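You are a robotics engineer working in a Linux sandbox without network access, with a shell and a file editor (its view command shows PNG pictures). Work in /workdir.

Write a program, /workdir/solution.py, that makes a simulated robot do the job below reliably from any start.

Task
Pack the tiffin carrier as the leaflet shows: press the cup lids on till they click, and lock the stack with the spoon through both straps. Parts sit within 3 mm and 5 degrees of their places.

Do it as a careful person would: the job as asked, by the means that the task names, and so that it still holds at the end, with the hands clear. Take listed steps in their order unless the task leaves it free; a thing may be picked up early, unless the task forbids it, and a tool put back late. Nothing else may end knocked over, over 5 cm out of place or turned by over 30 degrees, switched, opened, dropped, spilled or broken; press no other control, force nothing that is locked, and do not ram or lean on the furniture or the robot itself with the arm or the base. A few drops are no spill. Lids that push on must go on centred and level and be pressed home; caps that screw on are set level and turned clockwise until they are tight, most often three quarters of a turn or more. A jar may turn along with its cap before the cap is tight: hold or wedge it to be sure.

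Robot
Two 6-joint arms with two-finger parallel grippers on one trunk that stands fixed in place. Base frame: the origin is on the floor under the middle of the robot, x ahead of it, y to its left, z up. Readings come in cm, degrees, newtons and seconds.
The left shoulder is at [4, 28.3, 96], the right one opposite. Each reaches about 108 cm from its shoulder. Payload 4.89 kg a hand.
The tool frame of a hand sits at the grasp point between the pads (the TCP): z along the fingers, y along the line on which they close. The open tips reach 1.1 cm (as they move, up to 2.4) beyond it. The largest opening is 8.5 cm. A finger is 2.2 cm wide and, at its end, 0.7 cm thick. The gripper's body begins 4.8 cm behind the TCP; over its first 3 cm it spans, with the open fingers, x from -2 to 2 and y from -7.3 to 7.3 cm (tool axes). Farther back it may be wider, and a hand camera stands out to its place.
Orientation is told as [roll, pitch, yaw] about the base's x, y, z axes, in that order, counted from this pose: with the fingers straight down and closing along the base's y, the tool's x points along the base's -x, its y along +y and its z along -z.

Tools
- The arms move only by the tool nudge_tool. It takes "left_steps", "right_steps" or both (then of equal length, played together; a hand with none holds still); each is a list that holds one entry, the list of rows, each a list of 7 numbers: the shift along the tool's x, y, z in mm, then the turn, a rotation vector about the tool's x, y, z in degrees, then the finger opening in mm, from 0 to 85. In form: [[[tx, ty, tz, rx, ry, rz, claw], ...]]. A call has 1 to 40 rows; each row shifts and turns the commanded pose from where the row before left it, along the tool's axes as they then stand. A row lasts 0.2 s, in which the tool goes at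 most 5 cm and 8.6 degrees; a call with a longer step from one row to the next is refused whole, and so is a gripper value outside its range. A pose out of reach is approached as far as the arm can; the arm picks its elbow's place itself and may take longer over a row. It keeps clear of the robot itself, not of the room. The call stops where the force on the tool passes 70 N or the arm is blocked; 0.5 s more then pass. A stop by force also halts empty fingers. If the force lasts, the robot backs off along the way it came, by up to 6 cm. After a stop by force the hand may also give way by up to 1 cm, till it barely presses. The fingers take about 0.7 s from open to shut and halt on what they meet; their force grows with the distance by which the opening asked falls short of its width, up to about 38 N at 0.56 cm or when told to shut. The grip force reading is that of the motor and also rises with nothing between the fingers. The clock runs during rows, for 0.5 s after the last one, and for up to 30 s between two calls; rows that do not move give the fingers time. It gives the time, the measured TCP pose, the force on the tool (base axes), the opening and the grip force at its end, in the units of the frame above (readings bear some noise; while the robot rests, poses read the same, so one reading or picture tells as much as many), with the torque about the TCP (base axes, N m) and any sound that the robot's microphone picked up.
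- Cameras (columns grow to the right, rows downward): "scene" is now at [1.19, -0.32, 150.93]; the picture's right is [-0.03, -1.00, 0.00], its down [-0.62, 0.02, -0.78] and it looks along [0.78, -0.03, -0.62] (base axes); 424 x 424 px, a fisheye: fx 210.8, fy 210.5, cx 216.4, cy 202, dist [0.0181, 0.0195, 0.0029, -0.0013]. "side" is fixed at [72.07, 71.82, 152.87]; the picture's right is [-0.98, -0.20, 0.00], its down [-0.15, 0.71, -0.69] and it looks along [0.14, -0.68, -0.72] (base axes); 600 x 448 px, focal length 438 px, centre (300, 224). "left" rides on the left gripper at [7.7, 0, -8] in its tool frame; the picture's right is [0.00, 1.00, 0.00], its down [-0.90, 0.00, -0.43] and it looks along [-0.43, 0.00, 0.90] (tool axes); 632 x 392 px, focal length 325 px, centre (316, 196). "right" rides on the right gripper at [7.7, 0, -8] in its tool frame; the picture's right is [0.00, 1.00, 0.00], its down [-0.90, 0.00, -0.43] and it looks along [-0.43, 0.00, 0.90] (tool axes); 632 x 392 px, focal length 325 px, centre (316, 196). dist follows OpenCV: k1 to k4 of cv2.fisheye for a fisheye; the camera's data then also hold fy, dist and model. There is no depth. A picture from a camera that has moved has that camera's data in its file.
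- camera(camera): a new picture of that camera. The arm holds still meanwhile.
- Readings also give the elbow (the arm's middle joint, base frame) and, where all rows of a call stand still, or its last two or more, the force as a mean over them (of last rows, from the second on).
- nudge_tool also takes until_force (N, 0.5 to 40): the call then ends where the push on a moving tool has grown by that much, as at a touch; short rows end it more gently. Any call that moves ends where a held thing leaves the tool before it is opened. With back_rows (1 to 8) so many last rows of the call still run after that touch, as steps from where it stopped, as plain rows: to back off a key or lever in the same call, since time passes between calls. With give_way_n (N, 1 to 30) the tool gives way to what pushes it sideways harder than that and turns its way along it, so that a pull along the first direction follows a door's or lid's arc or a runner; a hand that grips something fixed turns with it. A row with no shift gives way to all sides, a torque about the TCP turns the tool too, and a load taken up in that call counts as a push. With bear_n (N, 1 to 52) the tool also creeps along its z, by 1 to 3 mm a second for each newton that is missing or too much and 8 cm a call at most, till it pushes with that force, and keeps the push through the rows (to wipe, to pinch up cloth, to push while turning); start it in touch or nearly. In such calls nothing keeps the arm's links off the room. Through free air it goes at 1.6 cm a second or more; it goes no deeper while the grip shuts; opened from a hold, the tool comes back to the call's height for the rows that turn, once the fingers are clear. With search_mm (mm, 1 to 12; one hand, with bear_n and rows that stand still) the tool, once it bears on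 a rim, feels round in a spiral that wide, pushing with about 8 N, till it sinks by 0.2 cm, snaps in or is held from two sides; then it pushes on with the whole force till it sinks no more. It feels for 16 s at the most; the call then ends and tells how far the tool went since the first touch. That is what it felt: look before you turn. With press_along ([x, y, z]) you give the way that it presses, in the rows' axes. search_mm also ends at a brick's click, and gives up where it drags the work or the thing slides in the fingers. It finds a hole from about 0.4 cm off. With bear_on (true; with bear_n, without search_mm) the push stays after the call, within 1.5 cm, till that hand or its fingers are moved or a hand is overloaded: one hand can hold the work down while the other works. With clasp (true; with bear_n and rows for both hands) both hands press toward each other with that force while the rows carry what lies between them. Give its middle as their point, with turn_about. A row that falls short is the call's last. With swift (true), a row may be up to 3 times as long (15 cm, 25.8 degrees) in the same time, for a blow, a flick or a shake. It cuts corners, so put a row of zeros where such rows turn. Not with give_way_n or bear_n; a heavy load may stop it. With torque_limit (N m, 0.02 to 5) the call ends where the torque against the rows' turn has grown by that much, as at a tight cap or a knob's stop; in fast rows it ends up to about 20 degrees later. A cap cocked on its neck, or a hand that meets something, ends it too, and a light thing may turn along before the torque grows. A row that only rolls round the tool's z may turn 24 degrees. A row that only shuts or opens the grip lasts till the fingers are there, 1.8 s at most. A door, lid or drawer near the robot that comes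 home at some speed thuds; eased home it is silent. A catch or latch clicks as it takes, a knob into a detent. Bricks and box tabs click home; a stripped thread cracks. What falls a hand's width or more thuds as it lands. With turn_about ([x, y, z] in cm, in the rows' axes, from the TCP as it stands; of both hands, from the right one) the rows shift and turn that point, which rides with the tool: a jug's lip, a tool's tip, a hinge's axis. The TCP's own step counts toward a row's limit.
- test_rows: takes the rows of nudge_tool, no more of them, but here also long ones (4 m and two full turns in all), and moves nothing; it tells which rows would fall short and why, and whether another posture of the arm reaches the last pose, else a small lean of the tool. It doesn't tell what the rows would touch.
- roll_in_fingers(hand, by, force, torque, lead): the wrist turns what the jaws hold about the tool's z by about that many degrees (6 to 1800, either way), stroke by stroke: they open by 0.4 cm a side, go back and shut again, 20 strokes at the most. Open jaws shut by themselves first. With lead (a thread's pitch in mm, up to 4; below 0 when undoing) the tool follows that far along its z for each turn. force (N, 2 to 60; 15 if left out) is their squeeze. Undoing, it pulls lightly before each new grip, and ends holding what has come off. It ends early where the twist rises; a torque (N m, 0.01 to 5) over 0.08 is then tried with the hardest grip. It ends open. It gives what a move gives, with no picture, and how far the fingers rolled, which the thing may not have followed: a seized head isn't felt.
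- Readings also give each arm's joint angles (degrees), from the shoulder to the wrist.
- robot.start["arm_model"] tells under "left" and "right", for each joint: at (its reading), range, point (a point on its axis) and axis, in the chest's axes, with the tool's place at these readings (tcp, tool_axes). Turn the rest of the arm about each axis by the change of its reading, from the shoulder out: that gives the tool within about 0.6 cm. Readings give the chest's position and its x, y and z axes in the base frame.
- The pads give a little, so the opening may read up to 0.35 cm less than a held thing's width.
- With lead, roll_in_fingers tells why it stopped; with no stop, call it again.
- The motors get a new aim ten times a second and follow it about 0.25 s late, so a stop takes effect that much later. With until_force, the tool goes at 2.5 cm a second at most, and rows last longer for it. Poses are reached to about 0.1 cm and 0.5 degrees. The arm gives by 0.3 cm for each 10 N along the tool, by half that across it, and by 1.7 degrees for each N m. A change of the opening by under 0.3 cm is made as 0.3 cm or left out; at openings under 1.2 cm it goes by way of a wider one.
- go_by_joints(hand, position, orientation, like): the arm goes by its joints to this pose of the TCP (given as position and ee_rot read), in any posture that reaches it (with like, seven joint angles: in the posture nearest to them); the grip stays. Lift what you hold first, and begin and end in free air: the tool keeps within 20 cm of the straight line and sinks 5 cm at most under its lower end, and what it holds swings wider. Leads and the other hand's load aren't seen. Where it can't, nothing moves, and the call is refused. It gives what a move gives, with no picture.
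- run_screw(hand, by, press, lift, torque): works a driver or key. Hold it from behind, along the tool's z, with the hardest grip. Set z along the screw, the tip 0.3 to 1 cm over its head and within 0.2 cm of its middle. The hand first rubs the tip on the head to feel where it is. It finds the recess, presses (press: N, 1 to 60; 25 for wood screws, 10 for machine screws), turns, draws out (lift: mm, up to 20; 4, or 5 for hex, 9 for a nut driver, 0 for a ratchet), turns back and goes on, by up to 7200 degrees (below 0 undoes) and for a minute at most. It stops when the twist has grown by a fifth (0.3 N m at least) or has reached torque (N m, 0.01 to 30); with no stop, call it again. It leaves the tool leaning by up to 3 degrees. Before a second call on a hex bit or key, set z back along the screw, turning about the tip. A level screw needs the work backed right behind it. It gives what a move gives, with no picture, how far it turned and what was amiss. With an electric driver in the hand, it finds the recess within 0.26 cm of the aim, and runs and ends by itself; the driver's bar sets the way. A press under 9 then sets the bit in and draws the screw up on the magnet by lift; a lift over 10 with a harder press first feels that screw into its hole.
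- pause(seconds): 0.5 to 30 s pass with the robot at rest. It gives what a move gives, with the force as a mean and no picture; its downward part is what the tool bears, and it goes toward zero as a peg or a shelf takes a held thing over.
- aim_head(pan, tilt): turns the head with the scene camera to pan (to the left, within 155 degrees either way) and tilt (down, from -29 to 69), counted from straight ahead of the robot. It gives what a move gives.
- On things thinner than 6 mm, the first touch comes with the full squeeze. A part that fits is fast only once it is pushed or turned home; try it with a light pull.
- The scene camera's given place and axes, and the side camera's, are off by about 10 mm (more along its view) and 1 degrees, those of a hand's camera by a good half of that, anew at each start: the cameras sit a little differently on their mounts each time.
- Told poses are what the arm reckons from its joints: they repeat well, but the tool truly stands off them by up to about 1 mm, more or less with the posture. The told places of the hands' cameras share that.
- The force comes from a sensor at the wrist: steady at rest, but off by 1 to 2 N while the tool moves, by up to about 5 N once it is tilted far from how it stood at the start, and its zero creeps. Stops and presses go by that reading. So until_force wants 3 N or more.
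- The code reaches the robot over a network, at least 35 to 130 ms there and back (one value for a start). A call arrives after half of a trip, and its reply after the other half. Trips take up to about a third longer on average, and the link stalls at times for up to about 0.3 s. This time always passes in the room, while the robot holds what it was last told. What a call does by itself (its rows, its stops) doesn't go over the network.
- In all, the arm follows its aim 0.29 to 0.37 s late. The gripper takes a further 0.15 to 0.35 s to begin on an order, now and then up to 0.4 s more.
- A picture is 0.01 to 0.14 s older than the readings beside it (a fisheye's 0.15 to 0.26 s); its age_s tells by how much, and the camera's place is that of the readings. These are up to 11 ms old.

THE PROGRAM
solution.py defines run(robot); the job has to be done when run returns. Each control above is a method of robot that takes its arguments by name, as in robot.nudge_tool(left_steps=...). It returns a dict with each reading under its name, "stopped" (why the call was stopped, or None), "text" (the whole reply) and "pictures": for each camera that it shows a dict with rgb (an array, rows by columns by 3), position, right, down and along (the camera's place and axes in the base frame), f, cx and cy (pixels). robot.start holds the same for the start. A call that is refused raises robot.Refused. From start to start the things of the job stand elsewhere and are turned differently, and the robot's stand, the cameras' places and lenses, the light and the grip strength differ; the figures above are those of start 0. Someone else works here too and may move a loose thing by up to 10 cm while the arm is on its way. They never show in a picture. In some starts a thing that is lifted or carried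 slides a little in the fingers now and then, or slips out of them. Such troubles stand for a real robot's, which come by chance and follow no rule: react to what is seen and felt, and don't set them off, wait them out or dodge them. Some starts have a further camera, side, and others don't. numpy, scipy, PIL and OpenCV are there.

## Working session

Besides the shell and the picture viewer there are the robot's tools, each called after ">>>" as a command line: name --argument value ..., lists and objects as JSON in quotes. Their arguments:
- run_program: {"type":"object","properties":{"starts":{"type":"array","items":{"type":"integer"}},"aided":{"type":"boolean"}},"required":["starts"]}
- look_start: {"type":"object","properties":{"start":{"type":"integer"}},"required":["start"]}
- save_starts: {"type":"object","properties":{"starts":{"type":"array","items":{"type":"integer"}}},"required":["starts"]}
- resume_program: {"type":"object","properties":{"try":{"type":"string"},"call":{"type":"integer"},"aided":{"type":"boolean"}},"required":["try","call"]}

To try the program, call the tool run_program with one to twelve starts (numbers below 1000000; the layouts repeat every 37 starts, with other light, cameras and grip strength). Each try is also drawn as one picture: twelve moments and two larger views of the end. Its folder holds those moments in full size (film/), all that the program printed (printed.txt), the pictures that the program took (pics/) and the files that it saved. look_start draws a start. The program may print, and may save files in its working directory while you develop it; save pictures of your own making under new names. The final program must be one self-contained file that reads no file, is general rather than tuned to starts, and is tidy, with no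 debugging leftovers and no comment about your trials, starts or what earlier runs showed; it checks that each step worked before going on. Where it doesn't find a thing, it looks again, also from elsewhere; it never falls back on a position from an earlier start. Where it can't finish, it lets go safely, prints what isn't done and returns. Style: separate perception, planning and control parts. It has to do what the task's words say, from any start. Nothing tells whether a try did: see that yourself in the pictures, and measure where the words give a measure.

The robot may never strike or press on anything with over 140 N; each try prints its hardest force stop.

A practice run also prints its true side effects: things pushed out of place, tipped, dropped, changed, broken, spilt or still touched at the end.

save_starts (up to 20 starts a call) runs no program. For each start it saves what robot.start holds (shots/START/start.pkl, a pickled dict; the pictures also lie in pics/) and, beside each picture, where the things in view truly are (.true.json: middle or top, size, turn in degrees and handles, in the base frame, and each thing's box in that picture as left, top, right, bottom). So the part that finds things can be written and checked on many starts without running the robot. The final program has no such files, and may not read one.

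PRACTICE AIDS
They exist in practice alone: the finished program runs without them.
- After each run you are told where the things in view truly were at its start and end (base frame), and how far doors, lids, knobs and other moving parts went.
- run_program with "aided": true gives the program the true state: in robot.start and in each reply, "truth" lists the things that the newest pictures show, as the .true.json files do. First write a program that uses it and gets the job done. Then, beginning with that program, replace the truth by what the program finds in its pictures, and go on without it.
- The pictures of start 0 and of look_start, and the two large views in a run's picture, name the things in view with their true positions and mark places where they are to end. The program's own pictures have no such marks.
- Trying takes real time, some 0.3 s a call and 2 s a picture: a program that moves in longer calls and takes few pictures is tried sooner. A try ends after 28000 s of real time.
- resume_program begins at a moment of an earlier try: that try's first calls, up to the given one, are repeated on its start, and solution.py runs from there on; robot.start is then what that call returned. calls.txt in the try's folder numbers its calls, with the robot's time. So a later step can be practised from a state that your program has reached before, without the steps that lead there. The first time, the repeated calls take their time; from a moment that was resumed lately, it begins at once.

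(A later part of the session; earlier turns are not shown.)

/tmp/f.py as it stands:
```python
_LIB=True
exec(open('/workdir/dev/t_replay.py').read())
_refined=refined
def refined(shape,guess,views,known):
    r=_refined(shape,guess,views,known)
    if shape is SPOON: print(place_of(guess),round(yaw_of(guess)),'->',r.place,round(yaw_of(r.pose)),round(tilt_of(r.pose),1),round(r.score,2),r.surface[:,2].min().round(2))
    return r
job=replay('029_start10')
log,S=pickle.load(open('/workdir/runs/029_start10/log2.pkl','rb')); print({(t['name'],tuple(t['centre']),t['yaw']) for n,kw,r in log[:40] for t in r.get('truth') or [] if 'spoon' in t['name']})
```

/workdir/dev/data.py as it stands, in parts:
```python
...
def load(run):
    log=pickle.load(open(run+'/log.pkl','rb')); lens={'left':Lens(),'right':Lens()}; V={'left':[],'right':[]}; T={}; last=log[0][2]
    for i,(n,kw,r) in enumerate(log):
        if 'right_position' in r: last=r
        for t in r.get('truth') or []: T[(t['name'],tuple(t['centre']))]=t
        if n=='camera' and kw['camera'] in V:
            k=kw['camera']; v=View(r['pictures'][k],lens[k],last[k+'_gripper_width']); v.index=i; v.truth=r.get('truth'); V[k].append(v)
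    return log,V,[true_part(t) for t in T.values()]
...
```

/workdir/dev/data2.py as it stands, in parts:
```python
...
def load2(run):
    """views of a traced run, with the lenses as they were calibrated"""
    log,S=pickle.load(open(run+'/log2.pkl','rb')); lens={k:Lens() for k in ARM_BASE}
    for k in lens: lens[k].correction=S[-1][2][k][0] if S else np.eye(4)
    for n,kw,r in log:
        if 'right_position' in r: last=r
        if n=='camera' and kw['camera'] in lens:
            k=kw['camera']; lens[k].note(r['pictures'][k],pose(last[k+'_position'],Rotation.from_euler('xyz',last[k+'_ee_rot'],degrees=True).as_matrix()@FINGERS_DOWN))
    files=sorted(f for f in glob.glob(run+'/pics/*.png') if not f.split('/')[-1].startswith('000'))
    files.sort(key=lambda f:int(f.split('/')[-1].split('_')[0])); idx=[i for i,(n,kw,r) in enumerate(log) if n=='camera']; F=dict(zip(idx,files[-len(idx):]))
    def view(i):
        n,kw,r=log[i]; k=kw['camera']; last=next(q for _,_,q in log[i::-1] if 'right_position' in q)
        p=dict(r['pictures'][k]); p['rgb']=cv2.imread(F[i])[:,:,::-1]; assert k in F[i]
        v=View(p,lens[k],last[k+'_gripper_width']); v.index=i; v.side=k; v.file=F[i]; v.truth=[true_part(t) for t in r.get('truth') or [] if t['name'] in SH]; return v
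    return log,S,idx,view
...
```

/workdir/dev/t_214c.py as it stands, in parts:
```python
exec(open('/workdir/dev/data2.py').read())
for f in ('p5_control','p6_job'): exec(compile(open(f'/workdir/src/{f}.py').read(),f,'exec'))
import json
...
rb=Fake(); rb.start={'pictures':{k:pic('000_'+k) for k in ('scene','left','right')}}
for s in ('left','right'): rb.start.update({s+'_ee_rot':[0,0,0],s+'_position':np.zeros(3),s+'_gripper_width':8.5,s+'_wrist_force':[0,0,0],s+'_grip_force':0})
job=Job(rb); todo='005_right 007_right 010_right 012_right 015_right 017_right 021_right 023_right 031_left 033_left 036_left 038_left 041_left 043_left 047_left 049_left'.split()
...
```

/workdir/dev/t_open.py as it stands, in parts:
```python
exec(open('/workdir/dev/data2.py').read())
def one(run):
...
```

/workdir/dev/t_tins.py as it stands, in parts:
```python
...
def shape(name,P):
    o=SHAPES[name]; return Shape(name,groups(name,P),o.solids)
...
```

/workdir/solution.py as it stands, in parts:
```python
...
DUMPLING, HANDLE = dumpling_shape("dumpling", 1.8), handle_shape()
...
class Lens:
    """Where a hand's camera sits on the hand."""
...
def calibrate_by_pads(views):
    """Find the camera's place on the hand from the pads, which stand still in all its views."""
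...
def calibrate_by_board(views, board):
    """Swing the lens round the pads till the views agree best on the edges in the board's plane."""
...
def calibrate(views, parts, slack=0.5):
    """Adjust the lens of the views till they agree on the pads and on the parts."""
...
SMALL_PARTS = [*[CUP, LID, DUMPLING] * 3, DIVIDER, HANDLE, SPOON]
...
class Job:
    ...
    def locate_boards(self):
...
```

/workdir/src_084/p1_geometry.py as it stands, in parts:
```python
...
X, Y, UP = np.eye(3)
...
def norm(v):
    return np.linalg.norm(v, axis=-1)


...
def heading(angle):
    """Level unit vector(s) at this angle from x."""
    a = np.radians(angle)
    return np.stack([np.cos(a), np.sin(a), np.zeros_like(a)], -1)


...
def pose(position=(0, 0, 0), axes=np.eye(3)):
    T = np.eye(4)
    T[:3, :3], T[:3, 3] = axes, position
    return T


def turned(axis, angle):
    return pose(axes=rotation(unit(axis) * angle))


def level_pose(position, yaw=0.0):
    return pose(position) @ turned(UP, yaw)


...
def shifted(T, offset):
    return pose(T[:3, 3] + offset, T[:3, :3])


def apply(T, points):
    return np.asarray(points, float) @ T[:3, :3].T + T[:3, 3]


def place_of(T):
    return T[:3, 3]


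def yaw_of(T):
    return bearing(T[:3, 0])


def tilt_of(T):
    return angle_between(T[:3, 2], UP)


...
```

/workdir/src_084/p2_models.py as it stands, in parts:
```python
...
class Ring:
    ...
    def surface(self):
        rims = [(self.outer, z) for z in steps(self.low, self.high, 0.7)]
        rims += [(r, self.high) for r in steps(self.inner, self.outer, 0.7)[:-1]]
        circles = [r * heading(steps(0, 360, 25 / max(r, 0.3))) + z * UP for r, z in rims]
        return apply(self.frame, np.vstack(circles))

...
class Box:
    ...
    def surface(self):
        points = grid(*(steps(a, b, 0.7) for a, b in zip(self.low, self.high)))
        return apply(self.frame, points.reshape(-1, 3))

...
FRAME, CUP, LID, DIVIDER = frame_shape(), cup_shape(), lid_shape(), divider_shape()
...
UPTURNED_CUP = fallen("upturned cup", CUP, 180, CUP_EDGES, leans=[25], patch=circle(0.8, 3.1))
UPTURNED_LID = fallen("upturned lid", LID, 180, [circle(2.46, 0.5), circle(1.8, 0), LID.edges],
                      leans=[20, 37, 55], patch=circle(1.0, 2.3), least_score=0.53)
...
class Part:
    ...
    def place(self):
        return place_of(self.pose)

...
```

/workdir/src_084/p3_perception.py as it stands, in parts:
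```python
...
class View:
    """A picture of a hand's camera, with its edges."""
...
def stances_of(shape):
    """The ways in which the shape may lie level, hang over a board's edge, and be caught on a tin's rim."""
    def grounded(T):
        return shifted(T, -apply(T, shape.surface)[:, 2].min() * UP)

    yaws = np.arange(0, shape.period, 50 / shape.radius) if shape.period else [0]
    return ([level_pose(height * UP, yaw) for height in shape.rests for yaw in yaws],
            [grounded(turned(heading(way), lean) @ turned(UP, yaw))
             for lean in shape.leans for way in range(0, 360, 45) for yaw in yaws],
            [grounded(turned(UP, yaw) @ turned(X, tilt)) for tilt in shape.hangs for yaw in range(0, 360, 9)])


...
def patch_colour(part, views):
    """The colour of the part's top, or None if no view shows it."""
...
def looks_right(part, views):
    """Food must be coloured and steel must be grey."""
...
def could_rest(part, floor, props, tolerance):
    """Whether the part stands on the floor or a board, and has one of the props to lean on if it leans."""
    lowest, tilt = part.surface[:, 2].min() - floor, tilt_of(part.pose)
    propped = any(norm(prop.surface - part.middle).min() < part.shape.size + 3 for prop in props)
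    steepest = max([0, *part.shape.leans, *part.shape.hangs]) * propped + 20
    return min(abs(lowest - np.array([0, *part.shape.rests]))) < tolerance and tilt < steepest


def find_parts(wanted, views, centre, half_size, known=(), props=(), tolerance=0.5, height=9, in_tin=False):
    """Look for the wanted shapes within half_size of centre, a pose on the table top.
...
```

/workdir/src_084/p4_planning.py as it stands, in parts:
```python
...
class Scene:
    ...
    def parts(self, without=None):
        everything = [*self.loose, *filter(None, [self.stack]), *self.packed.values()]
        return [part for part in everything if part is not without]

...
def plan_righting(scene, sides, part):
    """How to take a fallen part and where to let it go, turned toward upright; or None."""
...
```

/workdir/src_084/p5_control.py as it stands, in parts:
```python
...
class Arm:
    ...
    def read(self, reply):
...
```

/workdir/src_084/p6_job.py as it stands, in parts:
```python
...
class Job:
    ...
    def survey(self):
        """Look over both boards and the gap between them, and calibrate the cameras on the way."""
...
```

```bash
cd /workdir; cat > dev/t_232.py <<'E'
exec(open('/workdir/dev/data2.py').read())
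for f in ('p5_control','p6_job'): exec(compile(open(f'/workdir/src/{f}.py').read(),f,'exec'))
import json
R='/workdir/runs/085_start232/pics/'
def pic(n):
    p=json.load(open(R+n+'.json')); p['rgb']=cv2.imread(R+n+'.png')[:,:,::-1]; return p
class Fake: pass
rb=Fake(); rb.start={'pictures':{k:pic('000_'+k) for k in ('scene','left','right')}}
for s in ('left','right'): rb.start.update({s+'_ee_rot':[0,0,0],s+'_position':np.zeros(3),s+'_gripper_width':8.5,s+'_wrist_force':[0,0,0],s+'_grip_force':0})
job=Job(rb); todo='005_right 007_right 010_right 012_right 015_right 017_right 020_right 022_right 029_left 031_left 034_left 036_left 039_left 041_left 045_left 048_left'.split()
def look_round(arm,target,distance,rolls):
    return [View(pic(todo.pop(0)),arm.lens,8.52) for _ in rolls]
job.look_round=look_round; job.survey(); sc=job.scene
for p in sc.loose: print(p.shape.name,p.place.round(1),round(tilt_of(p.pose)),round(p.score,2))
def state(j):
    sc=j.scene; P=lambda p:(p.shape.name,p.pose.tolist(),float(p.score),float(p.redness))
    return dict(boards=[b.pose.tolist() for b in sc.boards],loose=[P(p) for p in sc.loose],stack=sc.stack and sc.stack.pose.tolist(),packed={s.name:P(p) for s,p in sc.packed.items()},done=[s.name for s in sc.done],
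        arms={k:(a.lens.correction.tolist(),a.lens.told_mount.tolist(),a.bias.tolist(),8.5) for k,a in j.arms.items()},ready=j.ready,busy='right')
pickle.dump(state(job),open('/workdir/dev/state232.pkl','wb'))
lids=[p for p in sc.loose if p.shape is LID]; gone=min(lids,key=lambda p:p.place[1])
red=max((p for p in sc.loose if p.shape is CUP),key=lambda p:p.redness)
known=[p for p in sc.parts() if p not in (gone,red)]
_ref=refined
def refined(shape,guess,views,kn):
    p=_ref(shape,guess,views,kn)
    if norm((p.place-gone.place)[:2])<6 and shape.kind is LID or (shape is UPTURNED_CUP and p.score>.4):
        print('   ',shape.name,p.place.round(1),'tilt',round(tilt_of(p.pose)),'score',round(p.score,2),'low',round(p.surface[:,2].min()-74,2),could_rest(p,74,[*sc.boards,*known],.5),looks_right(p,views),np.round(patch_colour(p,views),1) if patch_colour(p,views) is not None else None)
    return p
for names in ('254 256 258 261 263','265 267 269 271 273'):
    views=[View(pic(n+'_right'),job.arms['right'].lens,8.52) for n in names.split()]
    print(names)
    c=level_pose([*gone.place[:2],74],yaw_of(sc.table))
    print([(p.shape.name,p.place.round(1),round(p.score,2)) for p in find_parts([LID,CUP],views,c,22,known,sc.boards)])
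E
time python3 dev/t_232.py
```

```text
handle [ 87.6 -26.4  76.4] 0 0.81
spoon [ 93.3 -29.9  76.8] 0 0.82
cup [ 67.  -20.4  75.6] 0 0.75
cup [ 64.8 -42.6  75.6] 0 0.75
cup [ 64.5 -32.6  75.6] 0 0.75
lid [ 73.7 -29.2  75.6] 0 0.7
lid [ 76.8 -45.   75.6] 0 0.66
dumpling [ 80.9 -20.9  75.6] 0 0.82
dumpling [ 74.  -36.2  75.6] 0 0.76
dumpling [ 80.9 -27.7  75.6] 0 0.75
divider [ 89.4 -49.3  75.2] 23 0.65
lid [ 74.4 -17.8  75.1] 39 0.58
flatbread tin [86.6 41.1 75.6] 0 0.67
deep tin [66.3 14.7 75.6] 0 0.66
deep tin [86.4 19.2 75.6] 0 0.65
cover [67.8 33.  75.6] 0 0.63
frame [84.9 -2.6 74. ] 0 0.66
254 256 258 261 263
    lid [ 82.5 -46.5  75.4] tilt 36 score 0.18 low 0.23 True True [96.5 87.2 79.5]
    upturned cup [ 79.9 -55.8  74. ] tilt 0 score 0.66 low -0.01 True True [136.8 129.2 116.8]
    upturned cup [ 79.9 -55.8  74. ] tilt 0 score 0.66 low -0.01 True True [136.8 129.2 116.8]
    upturned cup [ 79.9 -55.8  74. ] tilt 0 score 0.66 low -0.0 True True [136.8 129.  116.7]
    upturned cup [ 65.  -42.4  75.6] tilt 6 score 0.5 low 1.36 True False [113.1  83.9  36.1]
    upturned cup [ 64.7 -42.3  75.4] tilt 8 score 0.51 low 1.1 True False [115.5  84.5  37.3]
    upturned cup [ 64.  -42.7  75.2] tilt 17 score 0.46 low 0.51 False False [118.2  88.   38.4]
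    upturned cup [ 79.9 -55.8  74. ] tilt 0 score 0.66 low -0.02 True True [136.8 129.2 116.8]
[('upturned cup', array([ 79.9, -55.8,  74. ]), np.float64(0.66))]
265 267 269 271 273
    lid [ 82.  -46.5  74.8] tilt 5 score 0.15 low 0.59 False False [94.2 75.7 57.6]
    lid [ 82.  -46.5  74.8] tilt 5 score 0.15 low 0.59 False False [94.2 75.7 57.6]
    lid [ 82.3 -47.3  74.7] tilt 16 score 0.2 low 0.15 True False [79.8 70.7 54.5]
    upturned lid [ 81.7 -47.   73.6] tilt 6 score 0.18 low -0.42 True True [76.3 69.9 60.1]
    upturned lid [ 73.5 -46.1  74. ] tilt 14 score 0.11 low -0.08 True False [155.3 127.   89. ]
[]
real	0m21.432s
user	0m21.299s
sys	0m0.424s
```

```bash
cd /workdir; sed -n 60,100p src/p4_planning.py; sed -n 490,530p src/p4_planning.py; sed -n 145,215p src/p3_perception.py; ls dev | tr '\n' ' '; cat build.sh
```

```text
            axes = turned(X, sway) @ turned(Y, lean) @ pose(axes=FINGERS_DOWN)
            yield level_pose(tips, yaw) @ axes @ pose((self.depth - fingertip(self.width)) * UP)


def either_way(*angles):
    return tuple(sorted({sign * angle for angle in angles for sign in (1, -1)}))


def wall_grip(tin, depth):
    return Grip((5.93, 0, tin.height - depth / 2), 0.4, 2.6, 1.6, either_way(0, 12, 24, 36), yaws=(90, 270),
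                depth=depth / 2)


GRIPS = {
    FRAME: Grip((6.4, 0, 16), 0.3, 3.0, 2.5, either_way(0, 15, 30), yaws=(90, 270), spins=(0, 180)),
    DEEP_TIN: wall_grip(DEEP_TIN, 2.5), BREAD_TIN: wall_grip(BREAD_TIN, 1.5), COVER: wall_grip(COVER, 1.0),
    CUP: Grip((0, 0, 1.75), 4.7, 6.4, 5.2, either_way(0, 8, 14, 28, 42), spins=tuple(range(0, 360, 5))),
    LID: Grip((0, 0, 1.05), 1.4, 3.4, 2.1, either_way(0, 8, 14, 28, 40)),
    CLOSED_CUP: Grip((0, 0, 3.6), 1.4, 2.4, 2.1, either_way(0, 8, 14)),
    DIVIDER: Grip((0, 0, 2.25), 1.25, 3.2, 2.0, either_way(0, 10, 20, 32, 45), near=6.5),
    DUMPLING: Grip((0, 0, 0.98), 3.7, 5.8, 4.3, either_way(0, 3, 12, 16, 30)),
    HANDLE: Grip((0, 0, 3.7), 1.6, 3.6, 3.0, either_way(0, 20), either_way(0, 12, 24, 36), spins=(0, 180)),
    SPOON: Grip((3.75, 0, -0.3), 1.0, 2.0, 2.0, (-22,), either_way(0, 5, 10, 15, 20), yaws=(180,), spins=(0,),
                alongs=(0, -3.5, -7)),
    THREADED_SPOON: Grip((BOWL - 0.1, 0, -1.0), 3.15, 4.8, 4.4, (-26,), either_way(0, 4), yaws=(180,), spins=(0,)),
    LYING_CUP: Grip((0.5, 0, 2.35), 4.7, 6.4, 5.8, either_way(0, 35, 45, 55), yaws=(0, 180), spins=(0,), depth=1),
    UPTURNED_CUP: Grip((0, 0, 1.6), 4.7, 6.4, 5.8, either_way(0, 35, 45, 55), depth=1),
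    UPTURNED_LID: Grip((0, 0, 1.55), 4.9, 6.4, 6.4, either_way(0, 25, 48, 55, 62, 75), depth=1),
    **dict.fromkeys(ROLLED.values(), Grip((0, 0, 1.7), 3.7, 5.8, 4.6, either_way(0, 19, 37, 52, 64), yaws=(0, 180),
                                          spins=(0,), depth=0.8)),
    LYING_HANDLE: Grip((2.0, 0, 1.4), 1.6, 2.8, 3.4, (0,), either_way(0, 12, 24), (90, 270), (0,), depth=0.5),
}
# The turns about its y that bring a fallen part nearer to upright, the best first. It drops the rest of the way.
RIGHTING = {LYING_CUP: [-90], UPTURNED_CUP: either_way(90), UPTURNED_LID: [140, -140, 120, -120, 108, -108],
            LYING_HANDLE: [-92, -80, -68],
            **{shape: [rest - tilt for rest in (0, *ROLLED) if rest < tilt] for tilt, shape in ROLLED.items()}}


@dataclass
class Seating:
    """How a kind of part is brought down on its seat."""
        space = Space(scene, side, without=part)

        def rated(where, grasp, width):
            return space.merit(way_to(scene, part.shape, where, grasp), width)

        def can_carry(grasp, target):
            start, goal = (way_to(scene, part.shape, where, grasp)[1] for where in (part.pose, target))
            return plan_route(space, start, goal, grip.width, replace(part, pose=inverse(grasp))) is not None

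        takes = []
        for style in grip.styles():
            grasps = [turned(UP, spin) @ style for spin in grip.spins]
            takes.append((style, *max(((rated(part.pose, grasp, opening), grasp) for grasp in grasps),
                                      key=lambda take: take[0])))
        for swing in RIGHTING[part.shape]:
            tipped, plans = resting(part.shape, turned(Y, swing)), []
            for spot, (style, take, grasp) in itertools.product(spots, takes):
                if take > 0 and tilt_of(tipped @ style) > 110:
                    for target in (spot @ turned(UP, yaw) @ tipped for yaw in range(0, 360, 30)):
                        put = rated(target, style, grip.release)
                        transfer = Transfer(side, grasp, 0, min(take, put) + 0.2 * (take + put))
                        plans += [(transfer, target @ style @ inverse(grasp))] * bool(put > 0)
            for transfer, target in sorted(plans, key=lambda plan: -plan[0].merit)[:40:4]:
                if can_carry(transfer.grasp, target):
                    return transfer, target
    return None


def reach_to(point):
    return min(norm((point - base)[:2]) for base in ARM_BASE.values())


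def free_spots(scene, part, wished):
    """Level poses for the part on even ground, with room round them and near the wished pose."""
    others, farthest = scene.parts(without=part), np.inf
    if part.shape is FRAME:
        farthest = max(WORKING_REACH, reach_to(place_of(scene.site)) + 1)
    elif scene.stack is None:
        others.append(Part(FRAME, scene.site))
    taken = np.vstack([other.surface[::3, :2] for other in others])
    rim = (part.shape.radius + 1) * heading(np.arange(0, 360, 30))
    points = edge_points(samples, eye)
    end_on = norm(np.cross(unit(points - eye), samples[:, 3:6])) < 0.25
    return view.shows(points, [part, *others, *filter(None, [view.held])]) & ~end_on


def leeway(shape, across=2.0, height=2.0, tilt=20.0, yaw=20.0):
    """How far a fit may stray from its first guess, along and about the part's own axes."""
    roll = 0.01 if shape in (THREADED_SPOON, LYING_CUP) else tilt
    return np.array([across, across, height, roll, tilt, yaw if shape.period else 0.01])


def fit(part, views, freedom, others=(), slack=0.4, pivot=np.eye(4)):
    """The part at the pose near its present one that best suits the edges in the views.

    The freedom counts along and about the axes of pivot, a pose in the part's own frame.
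    """
    part = replace(part)
    guess, stiffness = part.pose @ pivot, np.diag(np.asarray(freedom, float) ** -2)
    schedule = np.geomspace(slack, 0.06, 4 + int(2 * np.log2(slack / 0.06)))
    for round_, spread in enumerate(schedule):
        if round_ in (0, len(schedule) // 2):
            seen = [(view, visible_samples(part, view, others)) for view in views]
            seen = [(view, chosen) for view, chosen in seen if chosen.sum() >= 8]
        samples, here = moved(part.pose, part.shape.edges), part.pose @ pivot
        matches = [match_edges(view, samples[chosen], spread) for view, chosen in seen]
        normal, pull = stiffness.copy(), stiffness @ step_of(inverse(here) @ guess)
        for match in matches:
            J = match.jacobian(here)
            weighted = J.T * match.weights * max(1.0, spread / 0.1) ** 2
            normal += weighted @ J
            pull += weighted @ match.offsets
        part.pose = nudged(here, np.linalg.solve(normal, pull)) @ inverse(pivot)
    count = sum(len(match.quality) for match in matches)
    part.score = sum(match.quality.sum() for match in matches) / (count + 10)
    return part


def distance_between(a, b):
    """The farthest that a point of one pose of a part is from the same point of another."""
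    return norm(a.surface - b.surface).max()


def settled(part, heights):
    """The part laid level at one of these heights, if it lies nearly so; else None."""
    levels = [replace(part, pose=shifted(aligned(part.pose, UP), (z - part.place[2]) * UP)) for z in heights]
    tolerance = 0.8 if part.shape.kind is DUMPLING else 0.45  # its soft outline tells its height less well
    return next((level for level in levels if distance_between(level, part) < tolerance), None)


def seen_in_hand(held, view):
    """The held part as the view shows it. It may have swung between the pads, or slid down."""
    pads = pose((fingertip(view.width) - 0.5) * UP)

    def tried(freedom, swing=0.0, slide=0.0):
        in_tool = pads @ pose(slide * UP) @ turned(Y, swing) @ inverse(pads) @ held.pose
        return fit(replace(held, pose=view.tool @ in_tool), [view], freedom,
                   slack=0.3, pivot=inverse(in_tool) @ pads)

    def loosely(swing, slide):
        return tried([0.4, 0.1, 0.6 if slide else 0.001, 2.0, 5.0, 3.0], swing, slide)

    unmoved = replace(held, pose=view.tool @ held.pose)
    if held.shape.kind is DUMPLING:  # too round to be measured from one side; the score tells whether it is there
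        return replace(unmoved, score=max(loosely(0, slide).score for slide in (0, 0.5)))
    slim = held.shape is SPOON  # so that a small swing or slide can't be told from none
    slides = (0,) if slim else (0, 0.5, 1.0)
    steady = tried([0.3, 0.1, 0.001, 0.01, 0.01, 3.0])
    slid = max((loosely(0, slide) for slide in slides), key=lambda part: part.score)
    if slid.score < 0.45:
        others = [loosely(swing, slide) for slide in slides for swing in range(-30, 31, 6)]
        slid = max([slid, *others], key=lambda part: part.score + 0.1 * (part is slid))
boards_part.py calib_test.py calls.py cam.py chk.py data.py data2.py dropat.py dropd.py droptest.py dumps.py e1.py e2.py e3.py e4.py e5.py e6.py e7.py ed.py exp_close.sh held.pkl lib0.py lib1.py lows.py mk_held.py mk_tins.py mont.py mosaic.py moves.py o.sh peek.py peekdata.py prof.py rec.py reseat.py resume.sh show.py slips.py state214.pkl state232.pkl stop4.py stop9.py survey.py t_214.py t_214b.py t_214c.py t_232.py t_boards.py t_cal2.py t_calib.py t_cands.py t_dump.py t_dv.py t_fall0.py t_fall1.py t_fall2.py t_fall3.py t_falls.py t_final.py t_find.py t_gf.py t_h1.py t_hand.py t_hand2.py t_held.py t_held2.py t_heldd.py t_l18.py t_low.py t_moved.py t_open.py t_plan.py t_press.py t_prof.py t_rank.py t_replay.py t_roll.py t_sag.py t_sat.py t_sat2.py t_seat.py t_slide.py t_sp.py t_sp2.py t_sp22.py t_sp3.py t_survey.py t_tins.py t_wide.py t_yaw.py tins.pkl topple.py tr.sh trace.py wrap.py zoom.py #!/bin/bash
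cd /workdir; cat src/p[1-6]*.py > solution.py; for f in "$@"; do cat dev/$f.py >> solution.py; done; python3 -c "import ast;ast.parse(open('solution.py').read())"
```

```bash
cd /workdir; python3 - <<'E'
s=open('src/p3_perception.py').read()
a='''    """The ways in which the shape may lie level, hang over a board's edge, and be caught on a tin's rim."""
    def grounded(T):
        return shifted(T, -apply(T, shape.surface)[:, 2].min() * UP)

    yaws = np.arange(0, shape.period, 50 / shape.radius) if shape.period else [0]
    return ([level_pose(height * UP, yaw) for height in shape.rests for yaw in yaws],
            [grounded(turned(heading(way), lean) @ turned(UP, yaw))
             for lean in shape.leans for way in range(0, 360, 45) for yaw in yaws],
'''
b='''    """The ways in which the shape may lie level, lean, and be caught on a tin's rim."""
    def grounded(T, height=0):
        return shifted(T, (height - apply(T, shape.surface)[:, 2].min()) * UP)

    yaws = np.arange(0, shape.period, 50 / shape.radius) if shape.period else [0]
    floors = shape.rests if shape is UPTURNED_LID else [0]  # it leans on its knob, the others on a board's edge
    return ([level_pose(height * UP, yaw) for height in shape.rests for yaw in yaws],
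            [grounded(turned(heading(way), lean) @ turned(UP, yaw), floor)
             for floor in floors for lean in shape.leans for way in range(0, 360, 45) for yaw in yaws],
'''
assert s.count(a)==1
open('src/p3_perception.py','w').write(s.replace(a,b))
E
cat >> dev/t_232.py <<'E'
    fs=find_parts([LID,CUP],views,c,22,known,sc.boards) if names.startswith('254') else fs
sc.loose=[p for p in sc.loose if p not in (gone,red) and p.shape is not FRAME]+fs
sc.stack=Part(FRAME,level_pose([72,-5,74],-90))
for p in fs:
    t=time.time(); pl=plan_righting(sc,job.ready,p); print(p.shape.name,pl and (pl[0].side,round(pl[0].merit,2),place_of(pl[1]).round(1),round(tilt_of(pl[1]))),round(time.time()-t,1))
E
time python3 dev/t_232.py | tail -n +18
```

```text
254 256 258 261 263
    lid [ 82.5 -46.5  75.4] tilt 36 score 0.18 low 0.23 True True [96.5 87.2 79.5]
    upturned cup [ 79.9 -55.8  74. ] tilt 0 score 0.66 low -0.01 True True [136.8 129.2 116.8]
    upturned cup [ 79.9 -55.8  74. ] tilt 0 score 0.66 low -0.01 True True [136.8 129.2 116.8]
    upturned cup [ 79.9 -55.8  74. ] tilt 0 score 0.66 low -0.0 True True [136.8 129.  116.7]
    upturned cup [ 65.  -42.4  75.6] tilt 6 score 0.5 low 1.36 True False [113.1  83.9  36.1]
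    upturned cup [ 64.7 -42.3  75.4] tilt 8 score 0.51 low 1.1 True False [115.5  84.5  37.3]
    upturned cup [ 64.  -42.7  75.2] tilt 17 score 0.46 low 0.51 False False [118.2  88.   38.4]
    upturned cup [ 79.9 -55.8  74. ] tilt 0 score 0.66 low -0.02 True True [136.8 129.2 116.8]
    upturned lid [ 82.7 -45.5  76.1] tilt 39 score 0.65 low 1.67 True True [108.5 107.5  99.5]
[('upturned cup', array([ 79.9, -55.8,  74. ]), np.float64(0.66)), ('upturned lid', array([ 82.7, -45.5,  76.1]), np.float64(0.65))]
    lid [ 82.5 -46.5  75.4] tilt 36 score 0.18 low 0.23 True True [96.5 87.2 79.5]
    upturned cup [ 79.9 -55.8  74. ] tilt 0 score 0.66 low -0.01 True True [136.8 129.2 116.8]
    upturned cup [ 79.9 -55.8  74. ] tilt 0 score 0.66 low -0.01 True True [136.8 129.2 116.8]
    upturned cup [ 79.9 -55.8  74. ] tilt 0 score 0.66 low -0.0 True True [136.8 129.  116.7]
    upturned cup [ 65.  -42.4  75.6] tilt 6 score 0.5 low 1.36 True False [113.1  83.9  36.1]
    upturned cup [ 64.7 -42.3  75.4] tilt 8 score 0.51 low 1.1 True False [115.5  84.5  37.3]
    upturned cup [ 64.  -42.7  75.2] tilt 17 score 0.46 low 0.51 False False [118.2  88.   38.4]
    upturned cup [ 79.9 -55.8  74. ] tilt 0 score 0.66 low -0.02 True True [136.8 129.2 116.8]
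    upturned lid [ 82.7 -45.5  76.1] tilt 39 score 0.65 low 1.67 True True [108.5 107.5  99.5]
265 267 269 271 273
    lid [ 82.  -46.5  74.8] tilt 5 score 0.15 low 0.59 False False [94.2 75.7 57.6]
    lid [ 82.  -46.5  74.8] tilt 5 score 0.15 low 0.59 False False [94.2 75.7 57.6]
    lid [ 82.3 -47.3  74.7] tilt 16 score 0.2 low 0.15 True False [79.8 70.7 54.5]
    upturned lid [ 81.7 -47.   73.6] tilt 6 score 0.18 low -0.42 True True [76.3 69.9 60.1]
    upturned lid [ 73.5 -46.1  74. ] tilt 14 score 0.11 low -0.08 True False [155.3 127.   89. ]
[]
upturned cup ('right', np.float64(1.17), array([ 84.1, -37.2,  77.9]), 90) 5.3
upturned lid ('right', np.float64(0.98), array([ 76.2, -43.1,  78.6]), 120) 3.6
real	0m32.938s
user	0m32.864s
sys	0m0.432s
```

```bash
cd /workdir; sed -n 340,385p src/p3_perception.py; sed -n 478,492p src/p4_planning.py; cat dev/t_survey.py; cat dev/reseat.py; cat dev/resume.sh; nproc
```

```text
        return forms

    @staticmethod
    def products(v):
        return v[:, [0, 1, 2, 0, 0, 1]] * v[:, [0, 1, 2, 1, 2, 2]] * [1, 1, 1, 2 ** 0.5, 2 ** 0.5, 2 ** 0.5]

    def sweep(self, shape, stance):
        """How well the shape's top edges match at each cell, if it stands like this over the cell.

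        A round shape has to match in all directions, so that straight edges don't pass for it.
        """
        samples, eye = moved(stance, shape.edges), 1000 * UP
        points = edge_points(samples, eye)
        cells = np.round(points / self.CELL).astype(int)
        usable = ~Part(shape, stance).hides(eye, points) & (abs(samples[:, 5]) < 0.8)
        chosen = np.nonzero(usable & (cells[:, 2] >= 0) & (cells[:, 2] < len(self.forms)))[0]
        chosen = chosen[::len(chosen) // 40 + 1]
        ways = np.degrees(np.arctan2(samples[chosen, 4], samples[chosen, 3])) % 180
        groups = [chosen] if shape.period else [chosen[ways // 60 == k] for k in range(3)]
        scores = [self.mean_form(cells[group], samples[group, 3:6]) for group in groups if len(group)]
        return np.min(scores, axis=0)

    def mean_form(self, offsets, directions):
        """For each cell of the floor, how well edges at these offsets from it run in these directions."""
        side = 2 * self.count + 1
        score = np.zeros((side, side), np.float32)
        for (i, j, level), factors in zip(offsets, self.products(directions)):
            target = score[max(0, -i):side - max(0, i), max(0, -j):side - max(0, j)]
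            for form, factor in zip(self.forms[level], np.float32(factors)):
                if abs(factor) > 0.1:
                    target += factor * form[max(0, i):side + min(0, i), max(0, j):side + min(0, j)]
        return score / len(offsets)

    def guesses(self, shape, stances, count, known):
        """The most likely poses of the shape, each at a different spot and none on the core of a known part."""
        scores = np.array([self.sweep(shape, stance) for stance in stances])
        best, found = scores.max(0), []
        for part in known:
            plan = apply(inverse(self.origin) @ part.pose, 0.6 * part.shape.surface)[:, 1::-1] / self.CELL
            cv2.fillConvexPoly(best, cv2.convexHull(np.int32(plan)), -1.0)
        for _ in range(count):
            i, j = np.unravel_index(best.argmax(), best.shape)
            T = shifted(stances[scores[:, i, j].argmax()], self.CELL * np.array([i, j, 0]))
            for doubt in (np.eye(4), *shape.doubts):
                cell = np.int32(place_of(T @ doubt)[1::-1] / self.CELL + 0.5)
                cv2.circle(best, cell, int(1.2 / self.CELL), -1.0, -1)
def plan_turn(scene, side, held, target):
    """The best turn on its seat for a part that is already held; or None."""
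    space, grasp = Space(scene, side, without=held), inverse(held.pose)
    merits = {turn: space.merit(way_to(scene, held.shape, target @ turned(UP, turn), grasp),
                                GRIPS[held.shape].release) for turn in turns_of(held.shape)}
    return max((turn for turn in merits if merits[turn] > -np.inf), key=merits.get, default=None)


def plan_righting(scene, sides, part):
    """How to take a fallen part and where to let it go, turned toward upright; or None."""
    grip, opening, spots = GRIPS[part.shape], scene.opening_for(part), free_spots(scene, part, part.pose)
    for side in sorted(sides, key=lambda side: norm(part.place - ARM_BASE[side])):
        space = Space(scene, side, without=part)

        def rated(where, grasp, width):
# offline survey on recorded views
exec(open('/workdir/dev/data2.py').read())
run=sys.argv[1]; log,S,idx,view=load2('/workdir/runs/'+run)
pics=[]
import json
for n in ('scene','left','right'):
    try:
        p=dict(log[0][2]['pictures'][n])
        if p.get('rgb') is None: raise KeyError
        pics.append(p)
    except KeyError: pass
boards=find_boards(pics); V=[view(i) for i in idx[:16]]
P=list({tuple(p.centre):p for v in V for p in v.truth}.values()); known=[]
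for board,shapes,hs in zip(boards,(SMALL_PARTS,TINS),(32,36)):
    side=V[0].side if shapes is SMALL_PARTS else V[8].side; W=V[:8] if shapes is SMALL_PARTS else V[8:]
    if any(v.side!=side for v in W): W=[v for v in W if v.side==side]
    old=d6(W[0].lens.correction); t=time.process_time(); a=b=0
    if not(shapes is TINS and side==V[0].side):
        calibrate_by_pads(W); calibrate_by_board(W,board); a=d6(W[0].lens.correction)[3:5]
        plain=[s for s in shapes if s in (CUP,HANDLE,*TINS)]
        calibrate(W,find_parts(plain,W,board.pose,hs,tolerance=1.5))
    F=find_parts(shapes,W,board.pose,hs,known); calibrate(W,[p for p in F if p.shape is not DUMPLING],.2); known+=F
    err=[min((norm((p.middle-q.centre)[:2 if p.shape is DIVIDER else 3]) for q in P if q.shape is p.shape),default=9) for p in F]
    print(run,side[0],'boot',a,'final',d6(W[0].lens.correction)[3:],'old',old[3:],f'{len(F)}/{len(shapes)}',' '.join(f'{p.shape.name}:{p.score:.2f}/{e:.1f}' for p,e in zip(F,err) if e>(.45 if p.shape is not DIVIDER else 1.8) or p.score<.5 and p.shape is not DUMPLING))
_isd=Job.is_done; _FORCED=set()
def _is_done(j,step,tries):
    if step in j.scene.packed and step.shape in TINS and step not in _FORCED:
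        _FORCED.add(step); return False
    return _isd(j,step,tries)
Job.is_done=_is_done
#!/bin/bash
# resume.sh "RUN:CALL RUN:CALL ..." [extra dev files]: build with the states that the runs had at those calls
cd /workdir; r=$1; shift 1; ./build.sh trace "$@"
python3 - $r >> solution.py <<'P'
import sys,pickle
D={}
for a in sys.argv[1:]:
    run,c,*c0=a.split(':'); c=int(c); c0=int(c0[0]) if c0 else c; log,S=pickle.load(open(f'/workdir/runs/{run}/log2.pkl','rb'))
    t=[r['time_s'] for _,_,r in log[:c+1] if 'time_s' in r][-1]
    D[float(t)]=[s[1] for s in S if s[0]==c0][-1]
print('_RESUMES='+repr(D))
P
2
```

```bash
cd /workdir; cat > dev/t_fp.py <<'E'
exec(open('/workdir/dev/data2.py').read())
for f in ('p5_control','p6_job'): exec(compile(open(f'/workdir/src/{f}.py').read(),f,'exec'))
import json,glob,os
R=sys.argv[1]+'/pics/'
def pic(n):
    p=json.load(open(R+n+'.json')); p['rgb']=cv2.imread(R+n+'.png')[:,:,::-1]; return p
class Fake: pass
rb=Fake(); rb.start={'pictures':{k:pic('000_'+k) for k in ('scene','left','right')}}
lens=Lens() if False else None
for s in ('left','right'): rb.start.update({s+'_ee_rot':[0,0,0],s+'_position':np.zeros(3),s+'_gripper_width':8.5,s+'_wrist_force':[0,0,0],s+'_grip_force':0})
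job=Job(rb); names=sorted((os.path.basename(f)[:-4] for f in glob.glob(R+'*.png') if 'scene' not in f and '000_' not in f),key=lambda n:int(n.split('_')[0]))[:8]
side=names[0].split('_')[1]; board=job.locate_boards()[0]
views=[View(pic(n),job.arms[side].lens,8.52) for n in names if side in n]
calibrate_by_pads(views); calibrate_by_board(views,board)
calibrate(views,find_parts([s for s in SMALL_PARTS if s in (CUP,HANDLE)],views,board.pose,32,tolerance=1.5))
F=find_parts(SMALL_PARTS,views,board.pose,32,[],[board])
lids=[p for p in F if p.shape.kind is LID]; rest=[p for p in F if p not in lids]
_ref=refined; up=[]
def refined(shape,guess,views,kn):
    p=_ref(shape,guess,views,kn)
    if shape is UPTURNED_LID: up.append(p.score)
    return p
worst=min(lids,key=lambda p:p.score)
G=find_parts([LID,LID],views,board.pose,32,[p for p in F if p is not worst],[board])
print(sys.argv[1],len(F),'/',len(SMALL_PARTS),[(p.shape.name,round(float(p.score),2),round(tilt_of(p.pose))) for p in lids],'| forced thorough:',[(p.shape.name,round(float(p.score),2)) for p in G],'best upturned',round(max(up),2))
E
time (ls -d runs/085_start* runs/084_start22[0-3] | OMP_NUM_THREADS=1 OPENBLAS_NUM_THREADS=1 timeout 150 xargs -P2 -n1 python3 dev/t_fp.py 2>&1 | tail -30); ./build.sh; diff solution.py runs/085_start232/solution.py; awk 'length>115' solution.py | wc -l
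```

```text
runs/084_start220 12 / 12 [('lid', 0.64, 0), ('lid', 0.63, 0), ('lid', 0.62, 0)] | forced thorough: [('lid', 0.62)] best upturned 0.62
runs/084_start221 12 / 12 [('lid', 0.54, 1), ('lid', 0.53, 2), ('lid', 0.52, 0)] | forced thorough: [('lid', 0.53)] best upturned 0.48
runs/084_start222 12 / 12 [('lid', 0.65, 0), ('lid', 0.65, 0), ('lid', 0.61, 1)] | forced thorough: [('lid', 0.61)] best upturned 0.53
runs/084_start223 12 / 12 [('lid', 0.72, 0), ('lid', 0.67, 0), ('lid', 0.65, 1)] | forced thorough: [('lid', 0.65)] best upturned 0.56
runs/085_start229 11 / 12 [('lid', 0.64, 0), ('lid', 0.53, 53)] | forced thorough: [('lid', 0.53)] best upturned 0.57
runs/085_start230 12 / 12 [('lid', 0.68, 0), ('lid', 0.67, 0), ('lid', 0.65, 0)] | forced thorough: [('lid', 0.65)] best upturned 0.54
runs/085_start231 12 / 12 [('lid', 0.62, 0), ('lid', 0.62, 1), ('lid', 0.59, 1)] | forced thorough: [('lid', 0.59)] best upturned 0.42
runs/085_start232 12 / 12 [('lid', 0.7, 0), ('lid', 0.66, 0), ('lid', 0.57, 38)] | forced thorough: [('lid', 0.57)] best upturned 0.5
runs/085_start233 12 / 12 [('lid', 0.67, 0), ('lid', 0.64, 1), ('lid', 0.61, 0)] | forced thorough: [('lid', 0.61)] best upturned 0.55
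runs/085_start234 12 / 12 [('lid', 0.67, 0), ('lid', 0.64, 0), ('lid', 0.64, 0)] | forced thorough: [('lid', 0.64)] best upturned 0.57
runs/085_start235 12 / 12 [('lid', 0.66, 0), ('lid', 0.65, 1), ('lid', 0.64, 0)] | forced thorough: [('lid', 0.64)] best upturned 0.55
runs/085_start236 12 / 12 [('lid', 0.68, 0), ('lid', 0.68, 0), ('lid', 0.67, 0)] | forced thorough: [('lid', 0.67)] best upturned 0.49
runs/085_start237 12 / 12 [('lid', 0.68, 0), ('lid', 0.65, 0), ('lid', 0.65, 0)] | forced thorough: [('lid', 0.65)] best upturned 0.6
runs/085_start238 12 / 12 [('lid', 0.64, 0), ('lid', 0.6, 1), ('lid', 0.55, 0)] | forced thorough: [('lid', 0.55)] best upturned 0.56
runs/085_start239 12 / 12 [('lid', 0.72, 0), ('lid', 0.7, 0), ('lid', 0.68, 1)] | forced thorough: [('lid', 0.68)] best upturned 0.64
runs/085_start240 12 / 12 [('lid', 0.69, 0), ('lid', 0.68, 1), ('lid', 0.53, 51)] | forced thorough: [('lid', 0.53)] best upturned 0.62
894,896c894,896
<     """The ways in which the shape may lie level, lean, and be caught on a tin's rim."""
<     def grounded(T, height=0):
<         return shifted(T, (height - apply(T, shape.surface)[:, 2].min()) * UP)
---
>     """The ways in which the shape may lie level, hang over a board's edge, and be caught on a tin's rim."""
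>     def grounded(T):
>         return shifted(T, -apply(T, shape.surface)[:, 2].min() * UP)
899d898
<     floors = shape.rests if shape is UPTURNED_LID else [0]  # it leans on its knob, the others on a board's edge
901,902c900,901
<             [grounded(turned(heading(way), lean) @ turned(UP, yaw), floor)
<              for floor in floors for lean in shape.leans for way in range(0, 360, 45) for yaw in yaws],
---
>             [grounded(turned(heading(way), lean) @ turned(UP, yaw))
>              for lean in shape.leans for way in range(0, 360, 45) for yaw in yaws],
0
real	1m18.299s
user	2m25.639s
sys	0m3.992s
```

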